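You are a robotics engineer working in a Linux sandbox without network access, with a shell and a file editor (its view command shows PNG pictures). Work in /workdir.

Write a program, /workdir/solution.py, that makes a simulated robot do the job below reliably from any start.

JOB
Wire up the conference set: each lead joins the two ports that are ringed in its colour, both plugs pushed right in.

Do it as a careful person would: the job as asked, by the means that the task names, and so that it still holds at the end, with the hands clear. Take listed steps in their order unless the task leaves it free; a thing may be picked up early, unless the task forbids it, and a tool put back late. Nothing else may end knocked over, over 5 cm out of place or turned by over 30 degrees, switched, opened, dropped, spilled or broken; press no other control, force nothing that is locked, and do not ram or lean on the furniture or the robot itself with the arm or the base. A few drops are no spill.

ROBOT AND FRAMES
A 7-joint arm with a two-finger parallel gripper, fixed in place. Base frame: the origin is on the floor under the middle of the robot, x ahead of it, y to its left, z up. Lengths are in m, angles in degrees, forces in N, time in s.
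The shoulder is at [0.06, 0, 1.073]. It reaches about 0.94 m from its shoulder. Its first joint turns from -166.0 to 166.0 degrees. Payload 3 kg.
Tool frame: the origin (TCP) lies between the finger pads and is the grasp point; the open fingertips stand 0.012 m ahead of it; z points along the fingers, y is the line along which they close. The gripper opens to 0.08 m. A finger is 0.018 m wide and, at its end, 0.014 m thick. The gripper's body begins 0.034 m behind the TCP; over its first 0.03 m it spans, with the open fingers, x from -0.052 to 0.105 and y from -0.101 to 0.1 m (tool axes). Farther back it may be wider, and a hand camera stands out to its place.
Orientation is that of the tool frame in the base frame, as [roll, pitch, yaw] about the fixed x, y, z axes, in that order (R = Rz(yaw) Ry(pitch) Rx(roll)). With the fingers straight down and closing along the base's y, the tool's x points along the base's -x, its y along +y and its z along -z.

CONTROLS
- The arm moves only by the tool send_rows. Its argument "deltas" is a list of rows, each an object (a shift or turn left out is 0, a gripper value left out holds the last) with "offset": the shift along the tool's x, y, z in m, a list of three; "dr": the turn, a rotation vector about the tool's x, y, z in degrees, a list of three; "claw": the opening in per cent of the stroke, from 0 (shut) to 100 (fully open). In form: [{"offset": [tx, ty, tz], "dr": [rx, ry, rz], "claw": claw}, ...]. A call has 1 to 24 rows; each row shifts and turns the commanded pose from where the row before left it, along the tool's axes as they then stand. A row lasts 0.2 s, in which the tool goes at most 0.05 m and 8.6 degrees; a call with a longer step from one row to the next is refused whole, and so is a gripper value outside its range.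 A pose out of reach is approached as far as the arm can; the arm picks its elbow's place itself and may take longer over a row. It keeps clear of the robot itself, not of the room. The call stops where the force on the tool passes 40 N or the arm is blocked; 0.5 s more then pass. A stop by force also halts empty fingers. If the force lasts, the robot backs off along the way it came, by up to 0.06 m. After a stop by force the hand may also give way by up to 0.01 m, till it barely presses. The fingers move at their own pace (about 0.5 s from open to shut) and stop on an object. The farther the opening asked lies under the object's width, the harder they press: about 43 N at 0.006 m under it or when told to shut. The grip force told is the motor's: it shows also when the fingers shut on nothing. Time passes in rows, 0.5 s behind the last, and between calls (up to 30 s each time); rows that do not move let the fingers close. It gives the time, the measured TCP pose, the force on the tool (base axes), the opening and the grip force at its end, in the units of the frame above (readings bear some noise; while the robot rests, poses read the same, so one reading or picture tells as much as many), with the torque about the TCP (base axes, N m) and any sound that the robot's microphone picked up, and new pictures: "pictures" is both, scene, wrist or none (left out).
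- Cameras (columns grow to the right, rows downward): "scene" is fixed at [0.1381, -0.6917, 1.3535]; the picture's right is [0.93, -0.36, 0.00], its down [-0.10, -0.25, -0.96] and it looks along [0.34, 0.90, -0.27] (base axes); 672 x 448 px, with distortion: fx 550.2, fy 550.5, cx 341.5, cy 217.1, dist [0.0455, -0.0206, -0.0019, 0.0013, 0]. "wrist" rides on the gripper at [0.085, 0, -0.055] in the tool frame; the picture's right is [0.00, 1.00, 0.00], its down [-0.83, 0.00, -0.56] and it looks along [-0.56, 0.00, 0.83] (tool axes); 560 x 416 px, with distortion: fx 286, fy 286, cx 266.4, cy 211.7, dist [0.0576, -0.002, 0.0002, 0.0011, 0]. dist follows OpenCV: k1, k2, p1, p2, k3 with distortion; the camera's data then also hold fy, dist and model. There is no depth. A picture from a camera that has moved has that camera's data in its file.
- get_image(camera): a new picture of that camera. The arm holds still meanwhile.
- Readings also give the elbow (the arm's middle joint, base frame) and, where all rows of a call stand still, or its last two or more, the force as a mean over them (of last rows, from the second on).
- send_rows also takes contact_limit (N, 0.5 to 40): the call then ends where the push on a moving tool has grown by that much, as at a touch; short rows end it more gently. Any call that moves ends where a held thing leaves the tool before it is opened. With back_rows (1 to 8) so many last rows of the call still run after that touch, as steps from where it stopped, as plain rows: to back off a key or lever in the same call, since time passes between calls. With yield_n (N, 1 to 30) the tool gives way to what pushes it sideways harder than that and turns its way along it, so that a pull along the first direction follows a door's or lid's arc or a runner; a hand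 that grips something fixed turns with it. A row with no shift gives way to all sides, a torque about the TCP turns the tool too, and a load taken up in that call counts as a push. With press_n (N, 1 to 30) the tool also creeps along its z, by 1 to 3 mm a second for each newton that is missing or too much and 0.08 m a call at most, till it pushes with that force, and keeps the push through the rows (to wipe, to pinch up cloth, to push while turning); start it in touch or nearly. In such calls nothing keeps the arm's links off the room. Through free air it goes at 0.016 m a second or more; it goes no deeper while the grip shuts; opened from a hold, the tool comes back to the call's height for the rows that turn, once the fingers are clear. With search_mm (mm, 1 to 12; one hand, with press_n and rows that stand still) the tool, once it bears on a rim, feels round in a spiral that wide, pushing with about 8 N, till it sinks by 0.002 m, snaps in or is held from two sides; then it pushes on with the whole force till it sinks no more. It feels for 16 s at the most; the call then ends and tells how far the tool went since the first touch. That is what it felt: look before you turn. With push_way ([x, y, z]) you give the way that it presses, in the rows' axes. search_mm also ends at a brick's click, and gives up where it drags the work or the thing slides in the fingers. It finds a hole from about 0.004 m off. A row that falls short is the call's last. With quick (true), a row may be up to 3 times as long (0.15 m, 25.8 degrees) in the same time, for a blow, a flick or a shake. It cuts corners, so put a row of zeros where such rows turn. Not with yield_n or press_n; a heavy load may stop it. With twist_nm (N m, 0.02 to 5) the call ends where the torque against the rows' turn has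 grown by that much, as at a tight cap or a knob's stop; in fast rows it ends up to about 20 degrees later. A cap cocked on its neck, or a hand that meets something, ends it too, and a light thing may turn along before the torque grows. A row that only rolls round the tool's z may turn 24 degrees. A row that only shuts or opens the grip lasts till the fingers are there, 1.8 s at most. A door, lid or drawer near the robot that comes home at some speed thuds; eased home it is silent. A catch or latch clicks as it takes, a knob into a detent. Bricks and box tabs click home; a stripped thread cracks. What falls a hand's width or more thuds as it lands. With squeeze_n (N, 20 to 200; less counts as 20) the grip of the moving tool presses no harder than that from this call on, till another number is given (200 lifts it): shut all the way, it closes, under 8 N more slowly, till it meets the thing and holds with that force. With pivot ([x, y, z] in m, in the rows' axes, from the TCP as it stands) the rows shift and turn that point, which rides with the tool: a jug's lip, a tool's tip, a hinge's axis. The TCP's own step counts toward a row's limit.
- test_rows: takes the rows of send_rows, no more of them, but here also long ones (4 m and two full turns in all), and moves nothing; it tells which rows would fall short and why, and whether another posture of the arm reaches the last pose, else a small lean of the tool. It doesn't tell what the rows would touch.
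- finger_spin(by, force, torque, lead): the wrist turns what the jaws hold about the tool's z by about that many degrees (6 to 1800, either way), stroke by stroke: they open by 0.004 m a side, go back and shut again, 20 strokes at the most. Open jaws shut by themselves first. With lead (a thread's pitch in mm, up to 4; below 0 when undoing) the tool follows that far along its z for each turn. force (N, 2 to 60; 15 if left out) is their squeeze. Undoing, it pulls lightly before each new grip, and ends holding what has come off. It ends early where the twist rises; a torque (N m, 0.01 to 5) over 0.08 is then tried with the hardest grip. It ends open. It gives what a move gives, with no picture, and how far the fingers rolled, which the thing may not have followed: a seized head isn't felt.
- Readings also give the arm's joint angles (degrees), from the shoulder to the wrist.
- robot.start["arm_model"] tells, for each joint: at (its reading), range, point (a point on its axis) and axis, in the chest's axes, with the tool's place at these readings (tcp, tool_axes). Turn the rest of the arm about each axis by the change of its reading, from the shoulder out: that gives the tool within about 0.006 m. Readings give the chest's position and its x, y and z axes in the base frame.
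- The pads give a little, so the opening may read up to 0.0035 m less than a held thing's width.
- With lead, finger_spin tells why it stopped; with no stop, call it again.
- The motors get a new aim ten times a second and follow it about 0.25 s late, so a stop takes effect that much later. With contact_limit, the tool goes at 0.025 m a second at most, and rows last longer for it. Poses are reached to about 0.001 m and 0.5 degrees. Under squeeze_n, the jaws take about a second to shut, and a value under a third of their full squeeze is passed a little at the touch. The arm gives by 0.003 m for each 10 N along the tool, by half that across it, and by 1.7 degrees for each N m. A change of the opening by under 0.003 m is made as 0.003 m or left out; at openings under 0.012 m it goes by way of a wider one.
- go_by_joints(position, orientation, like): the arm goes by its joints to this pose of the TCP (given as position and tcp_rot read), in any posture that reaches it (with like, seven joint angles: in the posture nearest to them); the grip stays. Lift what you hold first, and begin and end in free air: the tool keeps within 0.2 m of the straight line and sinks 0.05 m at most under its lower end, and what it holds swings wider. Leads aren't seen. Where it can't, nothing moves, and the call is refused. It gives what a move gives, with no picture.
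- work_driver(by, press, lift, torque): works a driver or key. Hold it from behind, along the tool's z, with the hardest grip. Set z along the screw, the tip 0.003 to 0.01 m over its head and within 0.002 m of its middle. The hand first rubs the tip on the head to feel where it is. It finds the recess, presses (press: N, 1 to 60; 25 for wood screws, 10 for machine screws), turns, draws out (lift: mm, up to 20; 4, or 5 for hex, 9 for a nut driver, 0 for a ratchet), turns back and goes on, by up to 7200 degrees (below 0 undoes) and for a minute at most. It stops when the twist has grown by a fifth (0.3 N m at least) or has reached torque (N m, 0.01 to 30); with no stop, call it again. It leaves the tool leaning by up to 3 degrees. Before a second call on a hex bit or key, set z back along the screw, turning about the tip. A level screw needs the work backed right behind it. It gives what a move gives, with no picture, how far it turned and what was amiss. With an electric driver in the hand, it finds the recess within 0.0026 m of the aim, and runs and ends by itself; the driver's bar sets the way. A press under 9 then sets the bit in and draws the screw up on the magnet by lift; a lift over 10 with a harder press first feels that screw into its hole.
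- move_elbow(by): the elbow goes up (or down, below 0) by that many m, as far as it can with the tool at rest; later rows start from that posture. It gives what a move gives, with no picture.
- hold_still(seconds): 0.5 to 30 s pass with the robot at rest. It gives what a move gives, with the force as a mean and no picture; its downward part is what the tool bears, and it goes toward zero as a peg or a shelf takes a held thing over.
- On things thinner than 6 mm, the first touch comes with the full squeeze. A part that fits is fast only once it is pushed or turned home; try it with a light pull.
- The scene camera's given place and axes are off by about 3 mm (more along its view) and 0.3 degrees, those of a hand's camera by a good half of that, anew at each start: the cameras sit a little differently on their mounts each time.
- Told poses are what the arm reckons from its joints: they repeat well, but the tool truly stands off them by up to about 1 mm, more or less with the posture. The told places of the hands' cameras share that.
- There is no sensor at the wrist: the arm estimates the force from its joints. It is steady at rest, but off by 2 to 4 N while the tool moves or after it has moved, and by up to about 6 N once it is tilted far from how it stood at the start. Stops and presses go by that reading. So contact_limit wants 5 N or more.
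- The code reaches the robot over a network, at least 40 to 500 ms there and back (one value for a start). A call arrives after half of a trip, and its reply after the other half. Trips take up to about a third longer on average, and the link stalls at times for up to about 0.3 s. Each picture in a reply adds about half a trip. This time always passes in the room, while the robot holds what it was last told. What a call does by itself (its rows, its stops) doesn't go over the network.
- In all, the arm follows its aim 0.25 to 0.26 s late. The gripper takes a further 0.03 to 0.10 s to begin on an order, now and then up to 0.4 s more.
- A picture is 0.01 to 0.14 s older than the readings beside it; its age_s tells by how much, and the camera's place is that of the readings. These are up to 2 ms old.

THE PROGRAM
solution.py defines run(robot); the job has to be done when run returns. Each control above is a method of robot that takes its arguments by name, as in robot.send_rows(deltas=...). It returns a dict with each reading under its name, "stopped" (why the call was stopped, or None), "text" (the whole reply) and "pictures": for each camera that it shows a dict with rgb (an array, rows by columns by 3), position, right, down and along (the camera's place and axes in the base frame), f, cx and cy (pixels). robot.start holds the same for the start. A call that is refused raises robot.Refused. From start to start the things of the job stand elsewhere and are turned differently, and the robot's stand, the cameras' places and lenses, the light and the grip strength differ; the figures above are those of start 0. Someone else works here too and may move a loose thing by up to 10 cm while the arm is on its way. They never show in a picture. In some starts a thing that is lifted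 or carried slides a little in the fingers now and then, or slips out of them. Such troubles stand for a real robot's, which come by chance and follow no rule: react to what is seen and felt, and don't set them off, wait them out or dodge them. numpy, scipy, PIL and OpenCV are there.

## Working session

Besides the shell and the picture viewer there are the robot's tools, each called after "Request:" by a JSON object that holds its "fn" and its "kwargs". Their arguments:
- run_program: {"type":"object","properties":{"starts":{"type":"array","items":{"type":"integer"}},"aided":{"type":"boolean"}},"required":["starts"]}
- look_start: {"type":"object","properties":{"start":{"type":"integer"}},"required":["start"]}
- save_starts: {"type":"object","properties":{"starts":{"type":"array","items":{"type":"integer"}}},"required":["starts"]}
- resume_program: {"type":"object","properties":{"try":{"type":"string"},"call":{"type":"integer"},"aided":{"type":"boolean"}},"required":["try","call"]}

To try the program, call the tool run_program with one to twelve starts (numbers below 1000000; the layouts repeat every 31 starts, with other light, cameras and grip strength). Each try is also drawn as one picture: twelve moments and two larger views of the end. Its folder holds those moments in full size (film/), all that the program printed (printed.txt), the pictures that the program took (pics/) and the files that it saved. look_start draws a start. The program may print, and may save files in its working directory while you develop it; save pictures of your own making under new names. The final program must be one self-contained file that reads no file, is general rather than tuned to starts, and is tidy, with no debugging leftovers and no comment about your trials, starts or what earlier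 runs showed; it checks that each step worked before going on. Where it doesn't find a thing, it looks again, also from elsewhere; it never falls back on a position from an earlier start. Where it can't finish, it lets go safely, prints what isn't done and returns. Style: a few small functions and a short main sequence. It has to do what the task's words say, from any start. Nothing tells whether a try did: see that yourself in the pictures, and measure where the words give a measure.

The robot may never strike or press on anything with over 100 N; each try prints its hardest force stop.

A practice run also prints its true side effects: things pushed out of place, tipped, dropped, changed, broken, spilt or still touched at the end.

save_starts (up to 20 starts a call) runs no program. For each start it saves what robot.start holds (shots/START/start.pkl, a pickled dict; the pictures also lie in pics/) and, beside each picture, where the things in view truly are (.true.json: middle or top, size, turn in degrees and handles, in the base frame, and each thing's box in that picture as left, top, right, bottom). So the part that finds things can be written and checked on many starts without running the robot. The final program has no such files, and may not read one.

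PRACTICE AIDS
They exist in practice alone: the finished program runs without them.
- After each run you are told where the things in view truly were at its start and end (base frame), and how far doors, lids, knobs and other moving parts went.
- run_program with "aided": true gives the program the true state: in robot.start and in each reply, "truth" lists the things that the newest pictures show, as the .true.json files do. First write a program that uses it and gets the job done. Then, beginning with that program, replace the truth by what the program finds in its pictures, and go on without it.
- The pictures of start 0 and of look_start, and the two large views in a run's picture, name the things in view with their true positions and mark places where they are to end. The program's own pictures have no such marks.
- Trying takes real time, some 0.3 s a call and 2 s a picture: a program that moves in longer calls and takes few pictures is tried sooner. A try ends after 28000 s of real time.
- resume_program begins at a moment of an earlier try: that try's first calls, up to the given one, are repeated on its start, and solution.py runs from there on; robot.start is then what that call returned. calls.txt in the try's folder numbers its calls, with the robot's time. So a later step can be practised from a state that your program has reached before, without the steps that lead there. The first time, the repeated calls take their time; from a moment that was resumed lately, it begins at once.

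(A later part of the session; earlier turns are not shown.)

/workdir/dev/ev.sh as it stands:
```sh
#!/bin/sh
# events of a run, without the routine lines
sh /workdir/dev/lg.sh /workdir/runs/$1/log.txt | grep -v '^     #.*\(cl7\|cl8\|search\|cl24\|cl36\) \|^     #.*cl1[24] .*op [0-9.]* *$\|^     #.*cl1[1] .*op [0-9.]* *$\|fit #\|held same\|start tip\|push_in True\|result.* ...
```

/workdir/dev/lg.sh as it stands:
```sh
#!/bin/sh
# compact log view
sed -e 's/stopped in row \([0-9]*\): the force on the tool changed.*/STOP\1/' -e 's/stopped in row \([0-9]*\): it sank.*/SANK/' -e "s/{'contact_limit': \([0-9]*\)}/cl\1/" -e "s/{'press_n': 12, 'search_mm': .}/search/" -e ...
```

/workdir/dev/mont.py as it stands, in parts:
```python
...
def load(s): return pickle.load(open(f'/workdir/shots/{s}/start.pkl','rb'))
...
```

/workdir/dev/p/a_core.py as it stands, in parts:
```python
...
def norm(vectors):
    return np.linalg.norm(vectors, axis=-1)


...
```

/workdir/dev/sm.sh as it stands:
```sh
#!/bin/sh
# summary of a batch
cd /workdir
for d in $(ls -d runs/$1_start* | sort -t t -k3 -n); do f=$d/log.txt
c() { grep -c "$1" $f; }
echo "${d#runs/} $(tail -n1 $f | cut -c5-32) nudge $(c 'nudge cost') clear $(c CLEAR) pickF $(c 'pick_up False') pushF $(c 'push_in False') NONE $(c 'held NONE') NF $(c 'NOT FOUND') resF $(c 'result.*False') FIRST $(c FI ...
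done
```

Request:
{"fn": "run_program", "kwargs": {"starts": [4125,1064,667,1257,2407,9353,31023,17230,2847,62647,432,124030], "aided": true}}

```text
start 4125: the program ran to its end; ended at 1000 s after 438 calls; force stops 0; side effects: none; picture: runs/025_start4125/film.png
truly, at the start (base frame, m): green lead middle [0.296, 0.312, 0.928]; green plug middle [0.145, 0.48, 0.932], turned 42.0 degrees; green plug middle [0.446, 0.145, 0.932], turned -138.0 degrees; blue lead middle [0.654, -0.116, 0.929]; blue plug middle [0.521, 0.038, 0.932], turned 41.0 degrees; blue plug middle [0.786, -0.269, 0.932], turned -139.0 degrees; red lead middle [0.326, 0.402, 0.929]; red plug middle [0.218, 0.559, 0.932], turned 35.0 degrees; red plug middle [0.434, 0.246, 0.932], turned -145.0 degrees; yellow lead middle [0.685, -0.018, 0.929]; yellow plug middle [0.533, 0.148, 0.932], turned 22.0 degrees; yellow plug middle [0.856, -0.173, 0.932], turned -141.0 degrees; purple lead middle [0.586, 0.117, 0.928]; purple plug middle [0.43, 0.328, 0.932], turned 37.0 degrees; purple plug middle [0.743, -0.094, 0.932], turned -143.0 degrees
truly, at the end (base frame, m): green lead middle [0.364, 0.279, 0.949]; green plug middle [0.366, 0.436, 0.974], turned -48.0 degrees; green plug middle [0.521, 0.26, 0.974], turned -49.0 degrees; blue lead middle [0.576, 0.049, 0.952]; blue plug middle [0.583, 0.187, 0.974], turned -49.0 degrees; blue plug middle [0.715, 0.037, 0.974], turned -49.0 degrees; red lead middle [0.427, 0.226, 0.951]; red plug middle [0.449, 0.342, 0.974], turned -49.0 degrees; red plug middle [0.553, 0.224, 0.974], turned -49.0 degrees; yellow lead middle [0.654, -0.032, 0.949]; yellow plug middle [0.616, 0.151, 0.974], turned -47.0 degrees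; yellow plug middle [0.796, -0.052, 0.974], turned -48.0 degrees; purple lead middle [0.682, -0.074, 0.942]; purple plug middle [0.646, 0.115, 0.974], turned -49.0 degrees; purple plug middle [0.874, -0.143, 0.973], turned -48.0 degrees; white cupboard right key middle [0.506, -0.007, 0.856], turned to 0.0 degrees (shut 0.0, open 90.0)
truly, parts that move: white cupboard right key turns from 0 (shut) to 90 (open) degrees: 0 at the start, 0 to 0 on the way, 0 at the end

start 1064: the program ran to its end; ended at 709 s after 357 calls; force stops 0; side effects: none; picture: runs/025_start1064/film.png
truly, at the start (base frame, m): green lead middle [0.244, 0.344, 0.928]; green plug middle [0.1, 0.517, 0.932], turned 40.0 degrees; green plug middle [0.388, 0.171, 0.932], turned -140.0 degrees; blue lead middle [0.598, -0.038, 0.929]; blue plug middle [0.468, 0.117, 0.932], turned 40.0 degrees; blue plug middle [0.728, -0.193, 0.932], turned -140.0 degrees; red lead middle [0.254, 0.417, 0.929]; red plug middle [0.137, 0.567, 0.932], turned 38.0 degrees; red plug middle [0.37, 0.267, 0.932], turned -142.0 degrees; yellow lead middle [0.601, 0.086, 0.928]; yellow plug middle [0.468, 0.277, 0.932], turned 42.0 degrees; yellow plug middle [0.723, -0.11, 0.932], turned -137.0 degrees; purple lead middle [0.515, 0.171, 0.929]; purple plug middle [0.326, 0.353, 0.932], turned 44.0 degrees; purple plug middle [0.713, -0.002, 0.932], turned -133.0 degrees
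truly, at the end (base frame, m): green lead middle [0.294, 0.35, 0.949]; green plug middle [0.295, 0.506, 0.974], turned -49.0 degrees; green plug middle [0.45, 0.331, 0.974], turned -49.0 degrees; blue lead middle [0.506, 0.12, 0.951]; blue plug middle [0.512, 0.257, 0.974], turned -48.0 degrees; blue plug middle [0.644, 0.107, 0.974], turned -49.0 degrees; red lead middle [0.356, 0.298, 0.952]; red plug middle [0.378, 0.413, 0.974], turned -48.0 degrees; red plug middle [0.482, 0.295, 0.974], turned -49.0 degrees; yellow lead middle [0.558, 0.053, 0.947]; yellow plug middle [0.545, 0.223, 0.974], turned -48.0 degrees; yellow plug middle [0.725, 0.019, 0.974], turned -49.0 degrees; purple lead middle [0.614, -0.012, 0.945]; purple plug middle [0.576, 0.186, 0.974], turned -49.0 degrees; purple plug middle [0.803, -0.072, 0.974], turned -49.0 degrees; white cupboard right key middle [0.435, 0.064, 0.856], turned to 0.0 degrees (shut 0.0, open 90.0)
truly, parts that move: white cupboard right key turns from 0 (shut) to 90 (open) degrees: 0 at the start, 0 to 0 on the way, 0 at the end

start 667: the program ran to its end; ended at 726 s after 370 calls; force stops 0; side effects: none; picture: runs/025_start667/film.png
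truly, at the start (base frame, m): green lead middle [0.353, 0.538, 0.928]; green plug middle [0.237, 0.731, 0.932], turned 31.0 degrees; green plug middle [0.469, 0.346, 0.932], turned -149.0 degrees; blue lead middle [0.666, 0.075, 0.929]; blue plug middle [0.531, 0.226, 0.932], turned 42.0 degrees; blue plug middle [0.801, -0.076, 0.932], turned -138.0 degrees; red lead middle [0.43, 0.572, 0.929]; red plug middle [0.311, 0.72, 0.932], turned 37.0 degrees; red plug middle [0.559, 0.432, 0.932], turned -135.0 degrees; yellow lead middle [0.702, 0.119, 0.928]; yellow plug middle [0.553, 0.3, 0.932], turned 40.0 degrees; yellow plug middle [0.851, -0.062, 0.932], turned -140.0 degrees; purple lead middle [0.552, 0.383, 0.928]; purple plug middle [0.376, 0.577, 0.932], turned 48.0 degrees; purple plug middle [0.713, 0.176, 0.932], turned -143.0 degrees; white cupboard right key middle [0.541, 0.17, 0.856], turned to 0.0 degrees (shut 0.0, open 90.0)
truly, at the end (base frame, m): green lead middle [0.399, 0.457, 0.948]; green plug middle [0.401, 0.612, 0.974], turned -48.0 degrees; green plug middle [0.556, 0.437, 0.974], turned -49.0 degrees; blue lead middle [0.612, 0.225, 0.952]; blue plug middle [0.618, 0.363, 0.974], turned -49.0 degrees; blue plug middle [0.751, 0.213, 0.974], turned -49.0 degrees; red lead middle [0.462, 0.405, 0.951]; red plug middle [0.484, 0.519, 0.974], turned -48.0 degrees; red plug middle [0.588, 0.401, 0.974], turned -49.0 degrees; yellow lead middle [0.664, 0.161, 0.947]; yellow plug middle [0.651, 0.329, 0.974], turned -49.0 degrees; yellow plug middle [0.831, 0.125, 0.974], turned -49.0 degrees; purple lead middle [0.716, 0.096, 0.944]; purple plug middle [0.682, 0.292, 0.974], turned -49.0 degrees; purple plug middle [0.909, 0.034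, 0.973], turned -49.0 degrees; white cupboard right key middle [0.541, 0.17, 0.856], turned to 0.0 degrees (shut 0.0, open 90.0)
truly, parts that move: white cupboard right key turns from 0 (shut) to 90 (open) degrees: 0 at the start, 0 to 0 on the way, 0 at the end

start 1257: the program ran to its end; ended at 737 s after 381 calls; force stops 0; side effects: none; picture: runs/025_start1257/film.png
truly, at the start (base frame, m): green lead middle [0.319, 0.416, 0.928]; green plug middle [0.165, 0.581, 0.932], turned 43.0 degrees; green plug middle [0.473, 0.252, 0.932], turned -137.0 degrees; blue lead middle [0.681, 0.028, 0.929]; blue plug middle [0.55, 0.182, 0.932], turned 40.0 degrees; blue plug middle [0.812, -0.126, 0.932], turned -140.0 degrees; red lead middle [0.383, 0.458, 0.929]; red plug middle [0.264, 0.606, 0.932], turned 40.0 degrees; red plug middle [0.509, 0.315, 0.932], turned -138.0 degrees; yellow lead middle [0.732, 0.061, 0.928]; yellow plug middle [0.571, 0.231, 0.932], turned 44.0 degrees; yellow plug middle [0.894, -0.109, 0.932], turned -136.0 degrees; purple lead middle [0.59, 0.253, 0.928]; purple plug middle [0.417, 0.451, 0.932], turned 40.0 degrees; purple plug middle [0.764, 0.056, 0.932], turned -139.0 degrees
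truly, at the end (base frame, m): green lead middle [0.4, 0.385, 0.949]; green plug middle [0.402, 0.542, 0.974], turned -48.0 degrees; green plug middle [0.556, 0.366, 0.974], turned -49.0 degrees; blue lead middle [0.611, 0.154, 0.952]; blue plug middle [0.618, 0.293, 0.974], turned -49.0 degrees; blue plug middle [0.75, 0.143, 0.974], turned -49.0 degrees; red lead middle [0.462, 0.334, 0.952]; red plug middle [0.484, 0.448, 0.974], turned -49.0 degrees; red plug middle [0.588, 0.33, 0.974], turned -49.0 degrees; yellow lead middle [0.665, 0.088, 0.946]; yellow plug middle [0.652, 0.258, 0.974], turned -48.0 degrees; yellow plug middle [0.83, 0.053, 0.974], turned -49.0 degrees; purple lead middle [0.717, 0.025, 0.945]; purple plug middle [0.682, 0.221, 0.974], turned -48.0 degrees; purple plug middle [0.909, -0.037, 0.974], turned -49.0 degrees; white cupboard right key middle [0.541, 0.099, 0.856], turned to 0.0 degrees (shut 0.0, open 90.0)
truly, parts that move: white cupboard right key turns from 0 (shut) to 90 (open) degrees: 0 at the start, 0 to 0 on the way, 0 at the end

start 2407: the program ran to its end; ended at 738 s after 373 calls; force stops 0; side effects: none; picture: runs/025_start2407/film.png
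truly, at the start (base frame, m): green lead middle [0.251, 0.479, 0.928]; green plug middle [0.108, 0.653, 0.932], turned 39.0 degrees; green plug middle [0.393, 0.304, 0.932], turned -141.0 degrees; blue lead middle [0.603, 0.092, 0.929]; blue plug middle [0.46, 0.236, 0.932], turned 45.0 degrees; blue plug middle [0.745, -0.051, 0.932], turned -135.0 degrees; red lead middle [0.317, 0.58, 0.929]; red plug middle [0.236, 0.751, 0.932], turned 25.0 degrees; red plug middle [0.399, 0.408, 0.932], turned -155.0 degrees; yellow lead middle [0.615, 0.146, 0.928]; yellow plug middle [0.457, 0.319, 0.932], turned 42.0 degrees; yellow plug middle [0.773, -0.028, 0.932], turned -138.0 degrees; purple lead middle [0.529, 0.344, 0.928]; purple plug middle [0.356, 0.541, 0.932], turned 41.0 degrees; purple plug middle [0.702, 0.146, 0.932], turned -139.0 degrees; white cupboard right key middle [0.471, 0.17, 0.856], turned to 0.0 degrees (shut 0.0, open 90.0)
truly, at the end (base frame, m): green lead middle [0.329, 0.456, 0.949]; green plug middle [0.331, 0.612, 0.974], turned -49.0 degrees; green plug middle [0.486, 0.437, 0.974], turned -49.0 degrees; blue lead middle [0.541, 0.225, 0.951]; blue plug middle [0.547, 0.363, 0.974], turned -48.0 degrees; blue plug middle [0.68, 0.213, 0.974], turned -49.0 degrees; red lead middle [0.392, 0.402, 0.951]; red plug middle [0.413, 0.519, 0.974], turned -49.0 degrees; red plug middle [0.517, 0.401, 0.974], turned -48.0 degrees; yellow lead middle [0.594, 0.16, 0.947]; yellow plug middle [0.581, 0.329, 0.974], turned -49.0 degrees; yellow plug middle [0.761, 0.125, 0.974], turned -49.0 degrees; purple lead middle [0.645, 0.096, 0.945]; purple plug middle [0.611, 0.292, 0.974], turned -48.0 degrees; purple plug middle [0.839, 0.034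, 0.974], turned -49.0 degrees; white cupboard right key middle [0.471, 0.17, 0.856], turned to 0.0 degrees (shut 0.0, open 90.0)
truly, parts that move: white cupboard right key turns from 0 (shut) to 90 (open) degrees: 0 at the start, 0 to 0 on the way, 0 at the end

start 9353: the program ran to its end; ended at 722 s after 364 calls; force stops 0; side effects: none; picture: runs/025_start9353/film.png
truly, at the start (base frame, m): green lead middle [0.348, 0.453, 0.928]; green plug middle [0.213, 0.632, 0.932], turned 37.0 degrees; green plug middle [0.484, 0.273, 0.932], turned -143.0 degrees; blue lead middle [0.687, 0.062, 0.929]; blue plug middle [0.56, 0.219, 0.932], turned 39.0 degrees; blue plug middle [0.814, -0.096, 0.932], turned -141.0 degrees; red lead middle [0.348, 0.589, 0.929]; red plug middle [0.241, 0.746, 0.932], turned 34.0 degrees; red plug middle [0.455, 0.432, 0.932], turned -146.0 degrees; yellow lead middle [0.729, 0.136, 0.928]; yellow plug middle [0.557, 0.295, 0.932], turned 47.0 degrees; yellow plug middle [0.902, -0.023, 0.932], turned -133.0 degrees; purple lead middle [0.563, 0.369, 0.928]; purple plug middle [0.389, 0.565, 0.932], turned 42.0 degrees; purple plug middle [0.738, 0.173, 0.932], turned -138.0 degrees; white cupboard right key middle [0.541, 0.17, 0.856], turned to 0.0 degrees (shut 0.0, open 90.0)
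truly, at the end (base frame, m): green lead middle [0.4, 0.456, 0.949]; green plug middle [0.402, 0.612, 0.974], turned -48.0 degrees; green plug middle [0.556, 0.437, 0.974], turned -49.0 degrees; blue lead middle [0.611, 0.225, 0.953]; blue plug middle [0.618, 0.363, 0.974], turned -48.0 degrees; blue plug middle [0.75, 0.214, 0.974], turned -49.0 degrees; red lead middle [0.463, 0.4, 0.951]; red plug middle [0.484, 0.519, 0.974], turned -49.0 degrees; red plug middle [0.588, 0.401, 0.974], turned -49.0 degrees; yellow lead middle [0.664, 0.16, 0.946]; yellow plug middle [0.651, 0.329, 0.974], turned -48.0 degrees; yellow plug middle [0.83, 0.124, 0.973], turned -48.0 degrees; purple lead middle [0.715, 0.096, 0.944]; purple plug middle [0.682, 0.292, 0.974], turned -48.0 degrees; purple plug middle [0.908, 0.033, 0.973], turned -50.0 degrees; white cupboard right key middle [0.541, 0.17, 0.856], turned to 0.0 degrees (shut 0.0, open 90.0)
truly, parts that move: white cupboard right key turns from 0 (shut) to 90 (open) degrees: 0 at the start, 0 to 0 on the way, 0 at the end; brown soil slides from 0 (shut) to 2 (open) mm: -0 at the start, -0 to -0 on the way, -0 at the end

start 31023: the program ran to its end; ended at 706 s after 369 calls; force stops 0; side effects: none; picture: runs/025_start31023/film.png
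truly, at the start (base frame, m): green lead middle [0.281, 0.514, 0.928]; green plug middle [0.126, 0.677, 0.932], turned 44.0 degrees; green plug middle [0.437, 0.352, 0.932], turned -136.0 degrees; blue lead middle [0.657, 0.117, 0.929]; blue plug middle [0.522, 0.268, 0.932], turned 42.0 degrees; blue plug middle [0.791, -0.035, 0.932], turned -138.0 degrees; red lead middle [0.307, 0.587, 0.929]; red plug middle [0.177, 0.725, 0.932], turned 44.0 degrees; red plug middle [0.438, 0.449, 0.932], turned -137.0 degrees; yellow lead middle [0.67, 0.178, 0.928]; yellow plug middle [0.521, 0.359, 0.932], turned 40.0 degrees; yellow plug middle [0.82, -0.003, 0.932], turned -140.0 degrees; purple lead middle [0.481, 0.477, 0.928]; purple plug middle [0.308, 0.675, 0.932], turned 41.0 degrees; purple plug middle [0.654, 0.279, 0.932], turned -139.0 degrees; white cupboard right key middle [0.506, 0.205, 0.856], turned to 0.0 degrees (shut 0.0, open 90.0)
truly, at the end (base frame, m): green lead middle [0.365, 0.491, 0.949]; green plug middle [0.366, 0.648, 0.974], turned -49.0 degrees; green plug middle [0.521, 0.472, 0.974], turned -49.0 degrees; blue lead middle [0.576, 0.26, 0.953]; blue plug middle [0.582, 0.398, 0.974], turned -49.0 degrees; blue plug middle [0.715, 0.249, 0.974], turned -49.0 degrees; red lead middle [0.429, 0.435, 0.951]; red plug middle [0.449, 0.554, 0.974], turned -49.0 degrees; red plug middle [0.553, 0.436, 0.974], turned -49.0 degrees; yellow lead middle [0.629, 0.196, 0.946]; yellow plug middle [0.616, 0.364, 0.974], turned -49.0 degrees; yellow plug middle [0.796, 0.16, 0.974], turned -49.0 degrees; purple lead middle [0.681, 0.132, 0.944]; purple plug middle [0.646, 0.327, 0.974], turned -48.0 degrees; purple plug middle [0.874, 0.069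, 0.974], turned -49.0 degrees; white cupboard right key middle [0.506, 0.205, 0.856], turned to 0.0 degrees (shut 0.0, open 90.0)
truly, parts that move: white cupboard right key turns from 0 (shut) to 90 (open) degrees: 0 at the start, 0 to 0 on the way, 0 at the end

start 17230: the program ran to its end; ended at 751 s after 390 calls; force stops 0; side effects: none; picture: runs/025_start17230/film.png
truly, at the start (base frame, m): green lead middle [0.286, 0.478, 0.928]; green plug middle [0.136, 0.645, 0.932], turned 42.0 degrees; green plug middle [0.436, 0.31, 0.932], turned -138.0 degrees; blue lead middle [0.606, 0.097, 0.929]; blue plug middle [0.474, 0.251, 0.932], turned 40.0 degrees; blue plug middle [0.737, -0.057, 0.932], turned -140.0 degrees; red lead middle [0.292, 0.592, 0.929]; red plug middle [0.201, 0.759, 0.932], turned 29.0 degrees; red plug middle [0.383, 0.425, 0.932], turned -151.0 degrees; yellow lead middle [0.642, 0.153, 0.928]; yellow plug middle [0.483, 0.325, 0.932], turned 43.0 degrees; yellow plug middle [0.801, -0.02, 0.932], turned -137.0 degrees; purple lead middle [0.521, 0.355, 0.928]; purple plug middle [0.348, 0.552, 0.932], turned 41.0 degrees; purple plug middle [0.694, 0.157, 0.932], turned -139.0 degrees; white cupboard right key middle [0.471, 0.17, 0.856], turned to 0.0 degrees (shut 0.0, open 90.0)
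truly, at the end (base frame, m): green lead middle [0.329, 0.456, 0.949]; green plug middle [0.331, 0.612, 0.974], turned -48.0 degrees; green plug middle [0.486, 0.437, 0.974], turned -49.0 degrees; blue lead middle [0.539, 0.226, 0.951]; blue plug middle [0.547, 0.363, 0.974], turned -49.0 degrees; blue plug middle [0.678, 0.213, 0.974], turned -50.0 degrees; red lead middle [0.391, 0.404, 0.951]; red plug middle [0.413, 0.519, 0.974], turned -49.0 degrees; red plug middle [0.517, 0.401, 0.974], turned -48.0 degrees; yellow lead middle [0.595, 0.16, 0.946]; yellow plug middle [0.581, 0.329, 0.974], turned -49.0 degrees; yellow plug middle [0.761, 0.125, 0.974], turned -49.0 degrees; purple lead middle [0.646, 0.096, 0.944]; purple plug middle [0.611, 0.292, 0.974], turned -48.0 degrees; purple plug middle [0.839, 0.034, 0.973], turned -49.0 degrees; white cupboard right key middle [0.471, 0.17, 0.856], turned to 0.0 degrees (shut 0.0, open 90.0)
truly, parts that move: white cupboard right key turns from 0 (shut) to 90 (open) degrees: 0 at the start, 0 to 0 on the way, 0 at the end

start 2847: the program ran to its end; ended at 741 s after 349 calls; force stops 0; side effects: none; picture: runs/025_start2847/film.png
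truly, at the start (base frame, m): green lead middle [0.284, 0.46, 0.928]; green plug middle [0.13, 0.624, 0.932], turned 43.0 degrees; green plug middle [0.439, 0.296, 0.932], turned -137.0 degrees; blue lead middle [0.656, 0.034, 0.929]; blue plug middle [0.515, 0.18, 0.932], turned 44.0 degrees; blue plug middle [0.796, -0.112, 0.932], turned -136.0 degrees; red lead middle [0.332, 0.549, 0.929]; red plug middle [0.196, 0.682, 0.932], turned 45.0 degrees; red plug middle [0.466, 0.415, 0.932], turned -136.0 degrees; yellow lead middle [0.707, 0.111, 0.928]; yellow plug middle [0.539, 0.275, 0.932], turned 46.0 degrees; yellow plug middle [0.875, -0.052, 0.932], turned -134.0 degrees; purple lead middle [0.553, 0.279, 0.929]; purple plug middle [0.383, 0.478, 0.932], turned 43.0 degrees; purple plug middle [0.695, 0.059, 0.932], turned -153.0 degrees
truly, at the end (base frame, m): green lead middle [0.364, 0.421, 0.949]; green plug middle [0.366, 0.577, 0.974], turned -49.0 degrees; green plug middle [0.521, 0.402, 0.974], turned -49.0 degrees; blue lead middle [0.576, 0.19, 0.953]; blue plug middle [0.583, 0.328, 0.974], turned -48.0 degrees; blue plug middle [0.715, 0.178, 0.974], turned -49.0 degrees; red lead middle [0.427, 0.369, 0.952]; red plug middle [0.449, 0.483, 0.974], turned -49.0 degrees; red plug middle [0.553, 0.366, 0.974], turned -49.0 degrees; yellow lead middle [0.63, 0.123, 0.946]; yellow plug middle [0.616, 0.293, 0.974], turned -49.0 degrees; yellow plug middle [0.796, 0.089, 0.973], turned -49.0 degrees; purple lead middle [0.68, 0.061, 0.945]; purple plug middle [0.646, 0.256, 0.974], turned -48.0 degrees; purple plug middle [0.874, -0.001, 0.974], turned -49.0 degrees; white cupboard right key middle [0.506, 0.134, 0.856], turned to 0.0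 degrees (shut 0.0, open 90.0)
truly, parts that move: white cupboard right key turns from 0 (shut) to 90 (open) degrees: 0 at the start, 0 to 0 on the way, 0 at the end

start 62647: the program ran to its end; ended at 868 s after 348 calls; force stops 0; side effects: none; picture: runs/025_start62647/film.png
truly, at the start (base frame, m): green lead middle [0.281, 0.522, 0.928]; green plug middle [0.129, 0.688, 0.932], turned 42.0 degrees; green plug middle [0.433, 0.356, 0.932], turned -138.0 degrees; blue lead middle [0.665, 0.091, 0.929]; blue plug middle [0.534, 0.246, 0.932], turned 40.0 degrees; blue plug middle [0.796, -0.063, 0.932], turned -140.0 degrees; red lead middle [0.303, 0.589, 0.929]; red plug middle [0.202, 0.75, 0.932], turned 32.0 degrees; red plug middle [0.404, 0.428, 0.932], turned -148.0 degrees; yellow lead middle [0.696, 0.156, 0.928]; yellow plug middle [0.53, 0.321, 0.932], turned 45.0 degrees; yellow plug middle [0.863, -0.009, 0.932], turned -135.0 degrees; purple lead middle [0.591, 0.325, 0.928]; purple plug middle [0.419, 0.524, 0.932], turned 41.0 degrees; purple plug middle [0.762, 0.126, 0.932], turned -139.0 degrees
truly, at the end (base frame, m): green lead middle [0.364, 0.491, 0.949]; green plug middle [0.366, 0.648, 0.974], turned -49.0 degrees; green plug middle [0.521, 0.472, 0.974], turned -49.0 degrees; blue lead middle [0.576, 0.261, 0.952]; blue plug middle [0.583, 0.399, 0.974], turned -49.0 degrees; blue plug middle [0.715, 0.249, 0.974], turned -49.0 degrees; red lead middle [0.428, 0.435, 0.951]; red plug middle [0.449, 0.554, 0.974], turned -49.0 degrees; red plug middle [0.553, 0.436, 0.974], turned -49.0 degrees; yellow lead middle [0.629, 0.194, 0.947]; yellow plug middle [0.615, 0.363, 0.974], turned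 -48.0 degrees; yellow plug middle [0.796, 0.16, 0.974], turned -49.0 degrees; purple lead middle [0.68, 0.132, 0.944]; purple plug middle [0.646, 0.327, 0.974], turned -49.0 degrees; purple plug middle [0.874, 0.069, 0.973], turned -49.0 degrees; white cupboard right key middle [0.506, 0.205, 0.856], turned to 0.0 degrees (shut 0.0, open 90.0)
truly, parts that move: white cupboard right key turns from 0 (shut) to 90 (open) degrees: 0 at the start, 0 to 0 on the way, 0 at the end

start 432: the program ran to its end; ended at 867 s after 377 calls; force stops 0; side effects: none; picture: runs/025_start432/film.png
truly, at the start (base frame, m): green lead middle [0.301, 0.445, 0.928]; green plug middle [0.195, 0.643, 0.932], turned 28.0 degrees; green plug middle [0.406, 0.246, 0.932], turned -152.0 degrees; blue lead middle [0.611, 0.006, 0.929]; blue plug middle [0.477, 0.158, 0.932], turned 41.0 degrees; blue plug middle [0.745, -0.146, 0.932], turned -139.0 degrees; red lead middle [0.249, 0.464, 0.93]; red plug middle [0.107, 0.59, 0.932], turned 48.0 degrees; red plug middle [0.391, 0.338, 0.933], turned -133.0 degrees; yellow lead middle [0.656, 0.066, 0.928]; yellow plug middle [0.499, 0.239, 0.932], turned 42.0 degrees; yellow plug middle [0.814, -0.107, 0.932], turned -138.0 degrees; purple lead middle [0.517, 0.262, 0.929]; purple plug middle [0.363, 0.474, 0.932], turned 38.0 degrees; purple plug middle [0.67, 0.048, 0.933], turned -144.0 degrees; white cupboard right key middle [0.471, 0.099, 0.856], turned to 0.0 degrees (shut 0.0, open 90.0)
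truly, at the end (base frame, m): green lead middle [0.329, 0.386, 0.948]; green plug middle [0.331, 0.542, 0.974], turned -49.0 degrees; green plug middle [0.486, 0.366, 0.974], turned -49.0 degrees; blue lead middle [0.541, 0.154, 0.953]; blue plug middle [0.548, 0.292, 0.974], turned -48.0 degrees; blue plug middle [0.68, 0.143, 0.974], turned -49.0 degrees; red lead middle [0.392, 0.333, 0.951]; red plug middle [0.413, 0.448, 0.974], turned -49.0 degrees; red plug middle [0.517, 0.33, 0.974], turned -49.0 degrees; yellow lead middle [0.595, 0.087, 0.947]; yellow plug middle [0.581, 0.258, 0.974], turned -48.0 degrees; yellow plug middle [0.761, 0.054, 0.974], turned -48.0 degrees; purple lead middle [0.645, 0.026, 0.945]; purple plug middle [0.611, 0.221, 0.974], turned -49.0 degrees; purple plug middle [0.839, -0.037, 0.974], turned -49.0 degrees; white cupboard right key middle [0.471, 0.099, 0.856], turned to 0.0 degrees (shut 0.0, open 90.0)
truly, parts that move: white cupboard right key turns from 0 (shut) to 90 (open) degrees: 0 at the start, 0 to 0 on the way, 0 at the end

start 124030: the program ran to its end; ended at 970 s after 448 calls; force stops 0; side effects: none; picture: runs/025_start124030/film.png
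truly, at the start (base frame, m): green lead middle [0.364, 0.392, 0.928]; green plug middle [0.177, 0.517, 0.932], turned 56.0 degrees; green plug middle [0.55, 0.266, 0.932], turned -124.0 degrees; blue lead middle [0.736, -0.102, 0.929]; blue plug middle [0.599, 0.047, 0.932], turned 43.0 degrees; blue plug middle [0.873, -0.251, 0.932], turned -137.0 degrees; red lead middle [0.413, 0.399, 0.93]; red plug middle [0.286, 0.516, 0.932], turned 77.0 degrees; red plug middle [0.491, 0.234, 0.932], turned -145.0 degrees; yellow lead middle [0.781, -0.042, 0.928]; yellow plug middle [0.617, 0.125, 0.932], turned 45.0 degrees; yellow plug middle [0.946, -0.209, 0.932], turned -135.0 degrees; purple lead middle [0.642, 0.12, 0.928]; purple plug middle [0.458, 0.307, 0.932], turned 44.0 degrees; purple plug middle [0.826, -0.068, 0.932], turned -136.0 degrees
truly, at the end (base frame, m): green lead middle [0.435, 0.28, 0.949]; green plug middle [0.592, 0.26, 0.974], turned -49.0 degrees; blue lead middle [0.647, 0.049, 0.952]; blue plug middle [0.654, 0.187, 0.974], turned -49.0 degrees; blue plug middle [0.786, 0.037, 0.974], turned -49.0 degrees; red lead middle [0.498, 0.224, 0.949]; red plug middle [0.52, 0.342, 0.974], turned -48.0 degrees; red plug middle [0.623, 0.224, 0.974], turned -49.0 degrees; yellow lead middle [0.7, -0.017, 0.947]; yellow plug middle [0.687, 0.152, 0.974], turned -48.0 degrees; yellow plug middle [0.866, -0.052, 0.975], turned -49.0 degrees; purple lead middle [0.756, -0.084, 0.945]; purple plug middle [0.717, 0.115, 0.974], turned -48.0 degrees; purple plug middle [0.945, -0.143, 0.974], turned -49.0 degrees; white cupboard right key middle [0.577, -0.007, 0.856], turned to 0.0 degrees (shut 0.0, open 90.0)
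truly, parts that move: white cupboard right key turns from 0 (shut) to 90 (open) degrees: 0 at the start, 0 to 0 on the way, 0 at the end
```

```bash
cd /workdir; sh dev/sm.sh 025; tail -qn1 runs/025_*/log.txt | cut -c30-90
```

```text
025_start432 calls 377 real 1189 clock 86 nudge 4 clear 1 pickF 0 pushF 0 NONE 0 NF 0 resF 0 FIRST 0 carry 1 pop 0 CH 0 short 1 srch 6 blk 0 elb 0 left 1 10/10  0
025_start667 calls 370 real 1122 clock 72 nudge 5 clear 0 pickF 0 pushF 0 NONE 0 NF 0 resF 0 FIRST 0 carry 0 pop 0 CH 0 short 0 srch 7 blk 0 elb 0 left 0 10/10  0
025_start1064 calls 357 real 1051 clock 70 nudge 4 clear 0 pickF 0 pushF 0 NONE 0 NF 0 resF 0 FIRST 0 carry 0 pop 0 CH 0 short 0 srch 5 blk 0 elb 0 left 0 10/10  0
025_start1257 calls 381 real 1117 clock 73 nudge 6 clear 1 pickF 0 pushF 0 NONE 0 NF 0 resF 0 FIRST 0 carry 0 pop 0 CH 0 short 0 srch 6 blk 0 elb 0 left 0 10/10  0
025_start2407 calls 373 real 1128 clock 73 nudge 5 clear 0 pickF 0 pushF 0 NONE 0 NF 0 resF 0 FIRST 0 carry 0 pop 0 CH 0 short 0 srch 8 blk 0 elb 0 left 0 10/10  0
025_start2847 calls 349 real 1136 clock 74 nudge 3 clear 1 pickF 0 pushF 0 NONE 0 NF 0 resF 0 FIRST 0 carry 0 pop 0 CH 0 short 0 srch 8 blk 0 elb 0 left 0 10/10  0
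025_start4125 calls 438 real 1392 clock 10 nudge 9 clear 1 pickF 0 pushF 0 NONE 0 NF 0 resF 0 FIRST 0 carry 1 pop 0 CH 0 short 1 srch 8 blk 2 elb 0 left 0 10/10  0
025_start9353 calls 364 real 1038 clock 72 nudge 5 clear 1 pickF 0 pushF 0 NONE 0 NF 0 resF 0 FIRST 0 carry 0 pop 0 CH 0 short 0 srch 7 blk 0 elb 0 left 0 10/10  0
025_start17230 calls 390 real 1147 clock 75 nudge 7 clear 1 pickF 0 pushF 0 NONE 0 NF 0 resF 0 FIRST 0 carry 0 pop 0 CH 0 short 0 srch 7 blk 0 elb 0 left 0 10/10  0
025_start31023 calls 369 real 1080 clock 70 nudge 5 clear 1 pickF 0 pushF 0 NONE 0 NF 0 resF 0 FIRST 0 carry 0 pop 0 CH 0 short 0 srch 5 blk 0 elb 0 left 0 10/10  0
025_start62647 calls 348 real 1188 clock 86 nudge 3 clear 1 pickF 0 pushF 0 NONE 0 NF 0 resF 0 FIRST 0 carry 0 pop 0 CH 0 short 0 srch 7 blk 0 elb 0 left 0 10/10  0
025_start124030 calls 448 real 1322 clock 97 nudge 9 clear 2 pickF 0 pushF 0 NONE 0 NF 0 resF 0 FIRST 0 carry 0 pop 0 CH 0 short 5 srch 8 blk 0 elb 15 left 0 10/10  0
 709 elbow 1.228 flipped None from 21:59:12
 970 elbow 1.073 flipped 90 from 21:58:25
 737 elbow 1.1829 flipped 129 from 21:58:25
 750 elbow 1.2329 flipped 59 from 21:58:29
 738 elbow 1.222 flipped 87 from 21:59:10
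 741 elbow 1.2249 flipped 38 from 21:59:13
 706 elbow 1.219 flipped None from 21:58:47
 1000 elbow 1.1849 flipped None from 21:59:10
 866 elbow 1.204 flipped 141 from 21:58:28
 868 elbow 1.1601 flipped 44 from 21:58:51
 726 elbow 1.182 flipped 106 from 21:58:48
 722 elbow 1.185 flipped None from 21:58:50
```

```bash
cd /workdir && sh dev/ev.sh 025_start4125 | sed -n '/yellow port of its device/,/connect the red/p' | cut -c1-150; echo ------; sh dev/ev.sh 025_start124030 | grep -v "^  found\|^  grasp\|pick_up True\|seated" | cut -c1-190
```

```text
== connect the yellow port of its device 2.5  #304 t716
  found #312 (508.2 -79.5) [-60.6] 
  grasp None
  nudge cost 1.70 hook tilt 30 at (515.1 -54.8 19.9) by (0.0 -27.9 0.0) plan 13
     #314 cl12 (516.4 -59.8 39.8) F [-2.1 -3.5 4.5] op 0.0  STOP4
  BLOCKED
  found #321 (506.9 -76.8) [-59.6] 
  grasp None
  nudge cost 1.80 hook tilt 20 at (500.0 -52.6 19.4) by (0.0 -35.6 0.0) plan 14
     #323 cl12 (501.4 -58.0 46.9) F [-1.2 -2.8 6.9] op 0.0  STOP4
  BLOCKED
  found #330 (507.5 -78.0) [-60.4] 
  grasp None
  nudge cost 2.17 hook tilt 20 at (493.6 -62.3 19.4) by (0.0 -29.8 0.0) plan 15
  found #342 (517.2 -106.1) [-80.5] 
  grasp cost 0.43 open 31 at (512.4 -107.7 17.9) [10.0 4.0 -80.5]
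  pick_up True op 18.3 plan 16
== connect the red port of its device 2.5  #358 t835
------
== connect the yellow port of the hub 2.5  #38 t57
  nudge cost 0.45 hook tilt 20 at (-82.9 -63.8 19.4) by (0.0 -42.1 0.0) plan 0
== connect the purple port of its device 2.5  #82 t160
  CLEAR yellow (292.6 -79.7)
  nudge cost 0.84 hook tilt 20 at (277.3 -60.4 19.4) by (0.0 -28.6 0.0) plan 2
  nudge cost 0.80 hook tilt 20 at (190.4 -37.6 19.4) by (0.0 -49.8 0.0) plan 3
  nudge cost 0.39 hook tilt 20 at (188.1 -85.8 19.4) by (0.0 -22.6 0.0) plan 4
== connect the purple port of the hub 2.5  #142 t298
== connect the red port of the hub 2.5  #166 t362
  CLEAR green (-240.4 -41.5)
  nudge cost 3.14 hook tilt 30 at (-244.3 -25.1 19.9) by (45.0 -87.6 0.0) plan 7
  nudge cost 1.67 drag tilt 0 at (-266.3 -119.1 25.0) by (0.0 -40.6 0.0) plan 8
     #198 {'press_n': 6} (-265.9 -160.0 22.1) F [1.1 -0.1 2.3] op 0.0   
  nudge cost 1.09 drag tilt 0 at (-248.8 -127.0 25.0) by (0.0 -27.5 0.0) plan 9
     #210 {'press_n': 6} (-248.0 -153.6 24.6) F [0.3 3.1 6.1] op 0.0   
== connect the green port of the hub 2.5  #233 t502
  nudge cost 0.39 hook tilt 20 at (-245.5 -86.2 19.4) by (0.0 -35.5 0.0) plan 11
== connect the blue port of its device 2.5  #278 t594
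  ELBOW #292 {'by': 0.3} from [0.3452, -0.1261, 1.171] to [0.354, -0.0892, 1.185] [-18.4 55.4 5.9 57.9 -20.6 49.4 41.1] None
== connect the blue port of the hub 2.5  #303 t670
== connect the yellow port of its device 2.5  #327 t721
  TRAVEL SHORT (-11.8 1.3 0.1) [0.1 -0.2 0.1] to (306.4 -183.1 140.6) [16.0 -0.0 0.0] [-163.5 -69.6 91.7 60.4 87.5 97.1 -84.4]
  ELBOW #335 {'by': 0.3} from [0.3679, 0.0781, 1.148] to [0.3441, 0.0319, 1.2322] [-162.9 -49.1 140.4 58.1 15.9 76.6 -54.2] None
  nudge cost 0.83 hook tilt 20 at (286.0 -86.0 19.4) by (15.0 -40.5 0.0) plan 15
  ELBOW #344 {'by': 0.3} from [0.3832, 0.009, 1.1201] to [0.3832, 0.009, 1.1201] [-163.7 -81.1 91.3 54.7 101.9 90.5 -79.3] None
  ELBOW #346 {'by': 0.3} from [0.3821, 0.0069, 1.1238] to [0.3821, 0.0069, 1.1238] [-164.0 -80.5 90.8 53.8 101.2 91.3 -79.0] None
  TRAVEL SHORT (-16.0 81.9 -77.1) [3.7 -0.1 0.5] to (305.1 -183.1 140.6) [16.0 -0.0 0.0] [-163.8 -79.7 90.5 53.9 100.8 91.9 -78.8]
  ELBOW #349 {'by': 0.3} from [0.3821, 0.0082, 1.129] to [0.3821, 0.007, 1.129] [-163.8 -79.7 90.5 53.8 100.8 91.9 -78.8] None
  ELBOW #351 {'by': 0.3} from [0.381, 0.0049, 1.132] to [0.381, 0.0049, 1.132] [-164.2 -79.1 90.2 53.1 100.5 92.4 -78.2] None
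  TRAVEL SHORT (57.1 -15.5 -44.2) [27.9 13.5 0.5] to (229.1 -83.5 125.7) [-8.0 -14.0 0.0] [-163.4 -78.4 89.9 53.9 100.2 92.6 -78.3]
  ELBOW #354 {'by': 0.3} from [0.3801, 0.009, 1.1371] to [0.3801, 0.009, 1.1371] [-163.4 -78.4 89.9 53.9 100.2 92.6 -78.3] None
  ELBOW #356 {'by': 0.3} from [0.3799, 0.009, 1.1399] to [0.3781, 0.0079, 1.145] [-163.6 -76.1 92.8 53.5 96.6 91.6 -78.2] None
  TRAVEL SHORT (-11.7 -15.7 -37.7) [27.9 30.4 0.5] to (297.1 -83.5 133.2) [-8.0 -31.0 0.0] [-163.9 -75.7 92.6 52.9 96.4 92.0 -77.8]
  ELBOW #359 {'by': 0.3} from [0.378, 0.006, 1.147] to [0.378, 0.006, 1.147] [-163.9 -75.7 92.7 53.0 96.4 92.0 -77.9] None
  ELBOW #361 {'by': 0.3} from [0.3769, 0.0049, 1.1508] to [0.3769, 0.0049, 1.1508] [-164.1 -75.1 92.5 52.3 96.1 92.6 -77.8] None
  ELBOW #367 {'by': 0.3} from [0.3811, 0.0521, 1.1001] to [0.369, 0.022, 1.1749] [-163.5 -62.6 126.1 65.8 50.0 56.8 9.7] None
== connect the red port of its device 2.5  #376 t821
  ELBOW #379 {'by': 0.3} from [-0.0799, 0.285, 1.1481] to [-0.0799, 0.285, 1.1481] [-51.0 -83.8 59.6 148.1 74.7 93.0 -63.1] None
  ELBOW #381 {'by': 0.3} from [-0.088, 0.291, 1.0731] to [-0.0881, 0.2909, 1.0739] [-50.7 -97.7 58.1 149.0 80.6 104.9 -59.3] None
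  TRAVEL SHORT (124.1 -0.0 -0.3) [0.1 -0.1 0.3] to (-456.7 -183.1 140.6) [16.0 0.0 0.0] [-50.4 -97.8 58.0 149.1 80.6 104.9 -59.1]
  ELBOW #384 {'by': 0.3} from [-0.0892, 0.291, 1.073] to [-0.0892, 0.291, 1.073] [-50.5 -97.8 58.0 149.1 80.6 104.9 -59.1] None
  ELBOW #387 {'by': 0.3} from [-0.0649, 0.2931, 1.144] to [-0.0709, 0.277, 1.187] [-49.7 -72.9 74.1 113.2 64.1 104.4 -28.5] None
== connect the green port of its device 2.5  #405 t893
END calls 448 real 1322 clock 970 elbow 1.073 flipped 90 from 21:58:25
```

```bash
cd /workdir/dev && cat > fk.py <<'E'
import pickle,numpy as np
from scipy.spatial.transform import Rotation as R
from scipy.optimize import least_squares
s=pickle.load(open('/workdir/shots/0/start.pkl','rb'));M=s['arm_model']
at=np.array(M['at']);P=np.array(M['point']);A=np.array(M['axis']);rng=np.array(M['range'])
T0=np.array(M['tcp']);R0=np.array(M['tool_axes']).T;C=np.array(s['chest position'])
def fk(q):
    p,r=T0.copy(),R0.copy()
    for i in range(6,-1,-1):
        m=R.from_rotvec(A[i]/np.linalg.norm(A[i])*np.radians(q[i]-at[i])).as_matrix()
        p=P[i]+m@(p-P[i]);r=m@r
    return p+C,r
def ik(p,r,like):
    f=lambda q:np.r_[(fk(q)[0]-p)*3000,R.from_matrix(fk(q)[1]@r.T).as_rotvec()*1000,(q-like)*0.02]
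    return least_squares(f,np.clip(like,rng[:,0]+1,rng[:,1]-1),bounds=(rng[:,0],rng[:,1])).x
def natural(p):
    az=np.degrees(np.arctan2(p[1],p[0]-0.06));return np.array([az,0,0,105,0,65,az-41.5+10.])
if __name__=='__main__':
    print(fk(np.array(s['joint angles']))[0],s['position'],R.from_matrix(fk(np.array(s['joint angles']))[1]).as_euler('xyz',degrees=True))
    F=R.from_euler('z',-48.5,degrees=True).as_matrix()
    for q in ([-50.8,-98.6,60.1,141.6,84.7,105.7,-51.2],[129,98.8,-125.9,155.9,75.9,106.2,-66],[-163.5,-69.6,91.7,60.4,87.5,97.1,-84.4],[-92.7,20.8,155.6,143.7,-21.8,41.9,36.2],[-95.5,38.2,123.7,144.3,-38.5,48.2,12],[-79.7,40.4,87.6,113.1,-37.7,56.3,-19.8],[-68.6,47.2,77.1,94.8,-39.4,62.7,-28.0],[-154.6,-58.8,123,53.3,54.2,82.1,-59.2],[-162.9,-49.1,140.4,58.1,15.9,76.6,-54.2]):
        q=np.array(q);p,r=fk(q);n=ik(p,r,natural(p))
        d=np.array([fk(q+(n-q)*t)[0]-p for t in np.linspace(0,1,21)])@F
        print(n.round(0),'dev min',(d.min(0)*1e3).round(0),'max',(d.max(0)*1e3).round(0))
E
python3 fk.py
```

```text
[0.38413616 0.15710719 1.22865325] [0.3841, 0.1568, 1.2285] [-179.91332589    0.18966478 -179.63448381]
[ 45. -25.  -2. 149.  -2.  40.   3.] dev min [-42. -85.   0.] max [ 26.   0. 151.]
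[ 34. -45.  -4. 164.   0.  45. -11.] dev min [ -49. -200. -251.] max [93.  0.  0.]
[-25.  39.   7.  65.  11.  69. -64.] dev min [-251. -179.   -0.] max [ 15.  82. 557.]
[ 61. -19.   1. 144.  -8.  40.  26.] dev min [  -9.  -27. -155.] max [21.  1.  0.]
[ 30. -21.  -4. 147.   5.  39. -19.] dev min [ -41.  -50. -199.] max [12.  0.  0.]
[ -5.   6.   1. 115.  15.  49. -54.] dev min [ -35.   -1. -119.] max [ 0. 10.  0.]
[-14.  19.   4.  97.  14.  55. -59.] dev min [-33.  -0. -92.] max [ 0. 15.  0.]
[ -3.  46.   4.  56.   4.  71. -43.] dev min [-223. -218.   -0.] max [ 53.  45. 608.]
[ -2.  43.  -4.  58. -11.  76. -43.] dev min [-182. -182.   -0.] max [ 38.  44. 541.]
```

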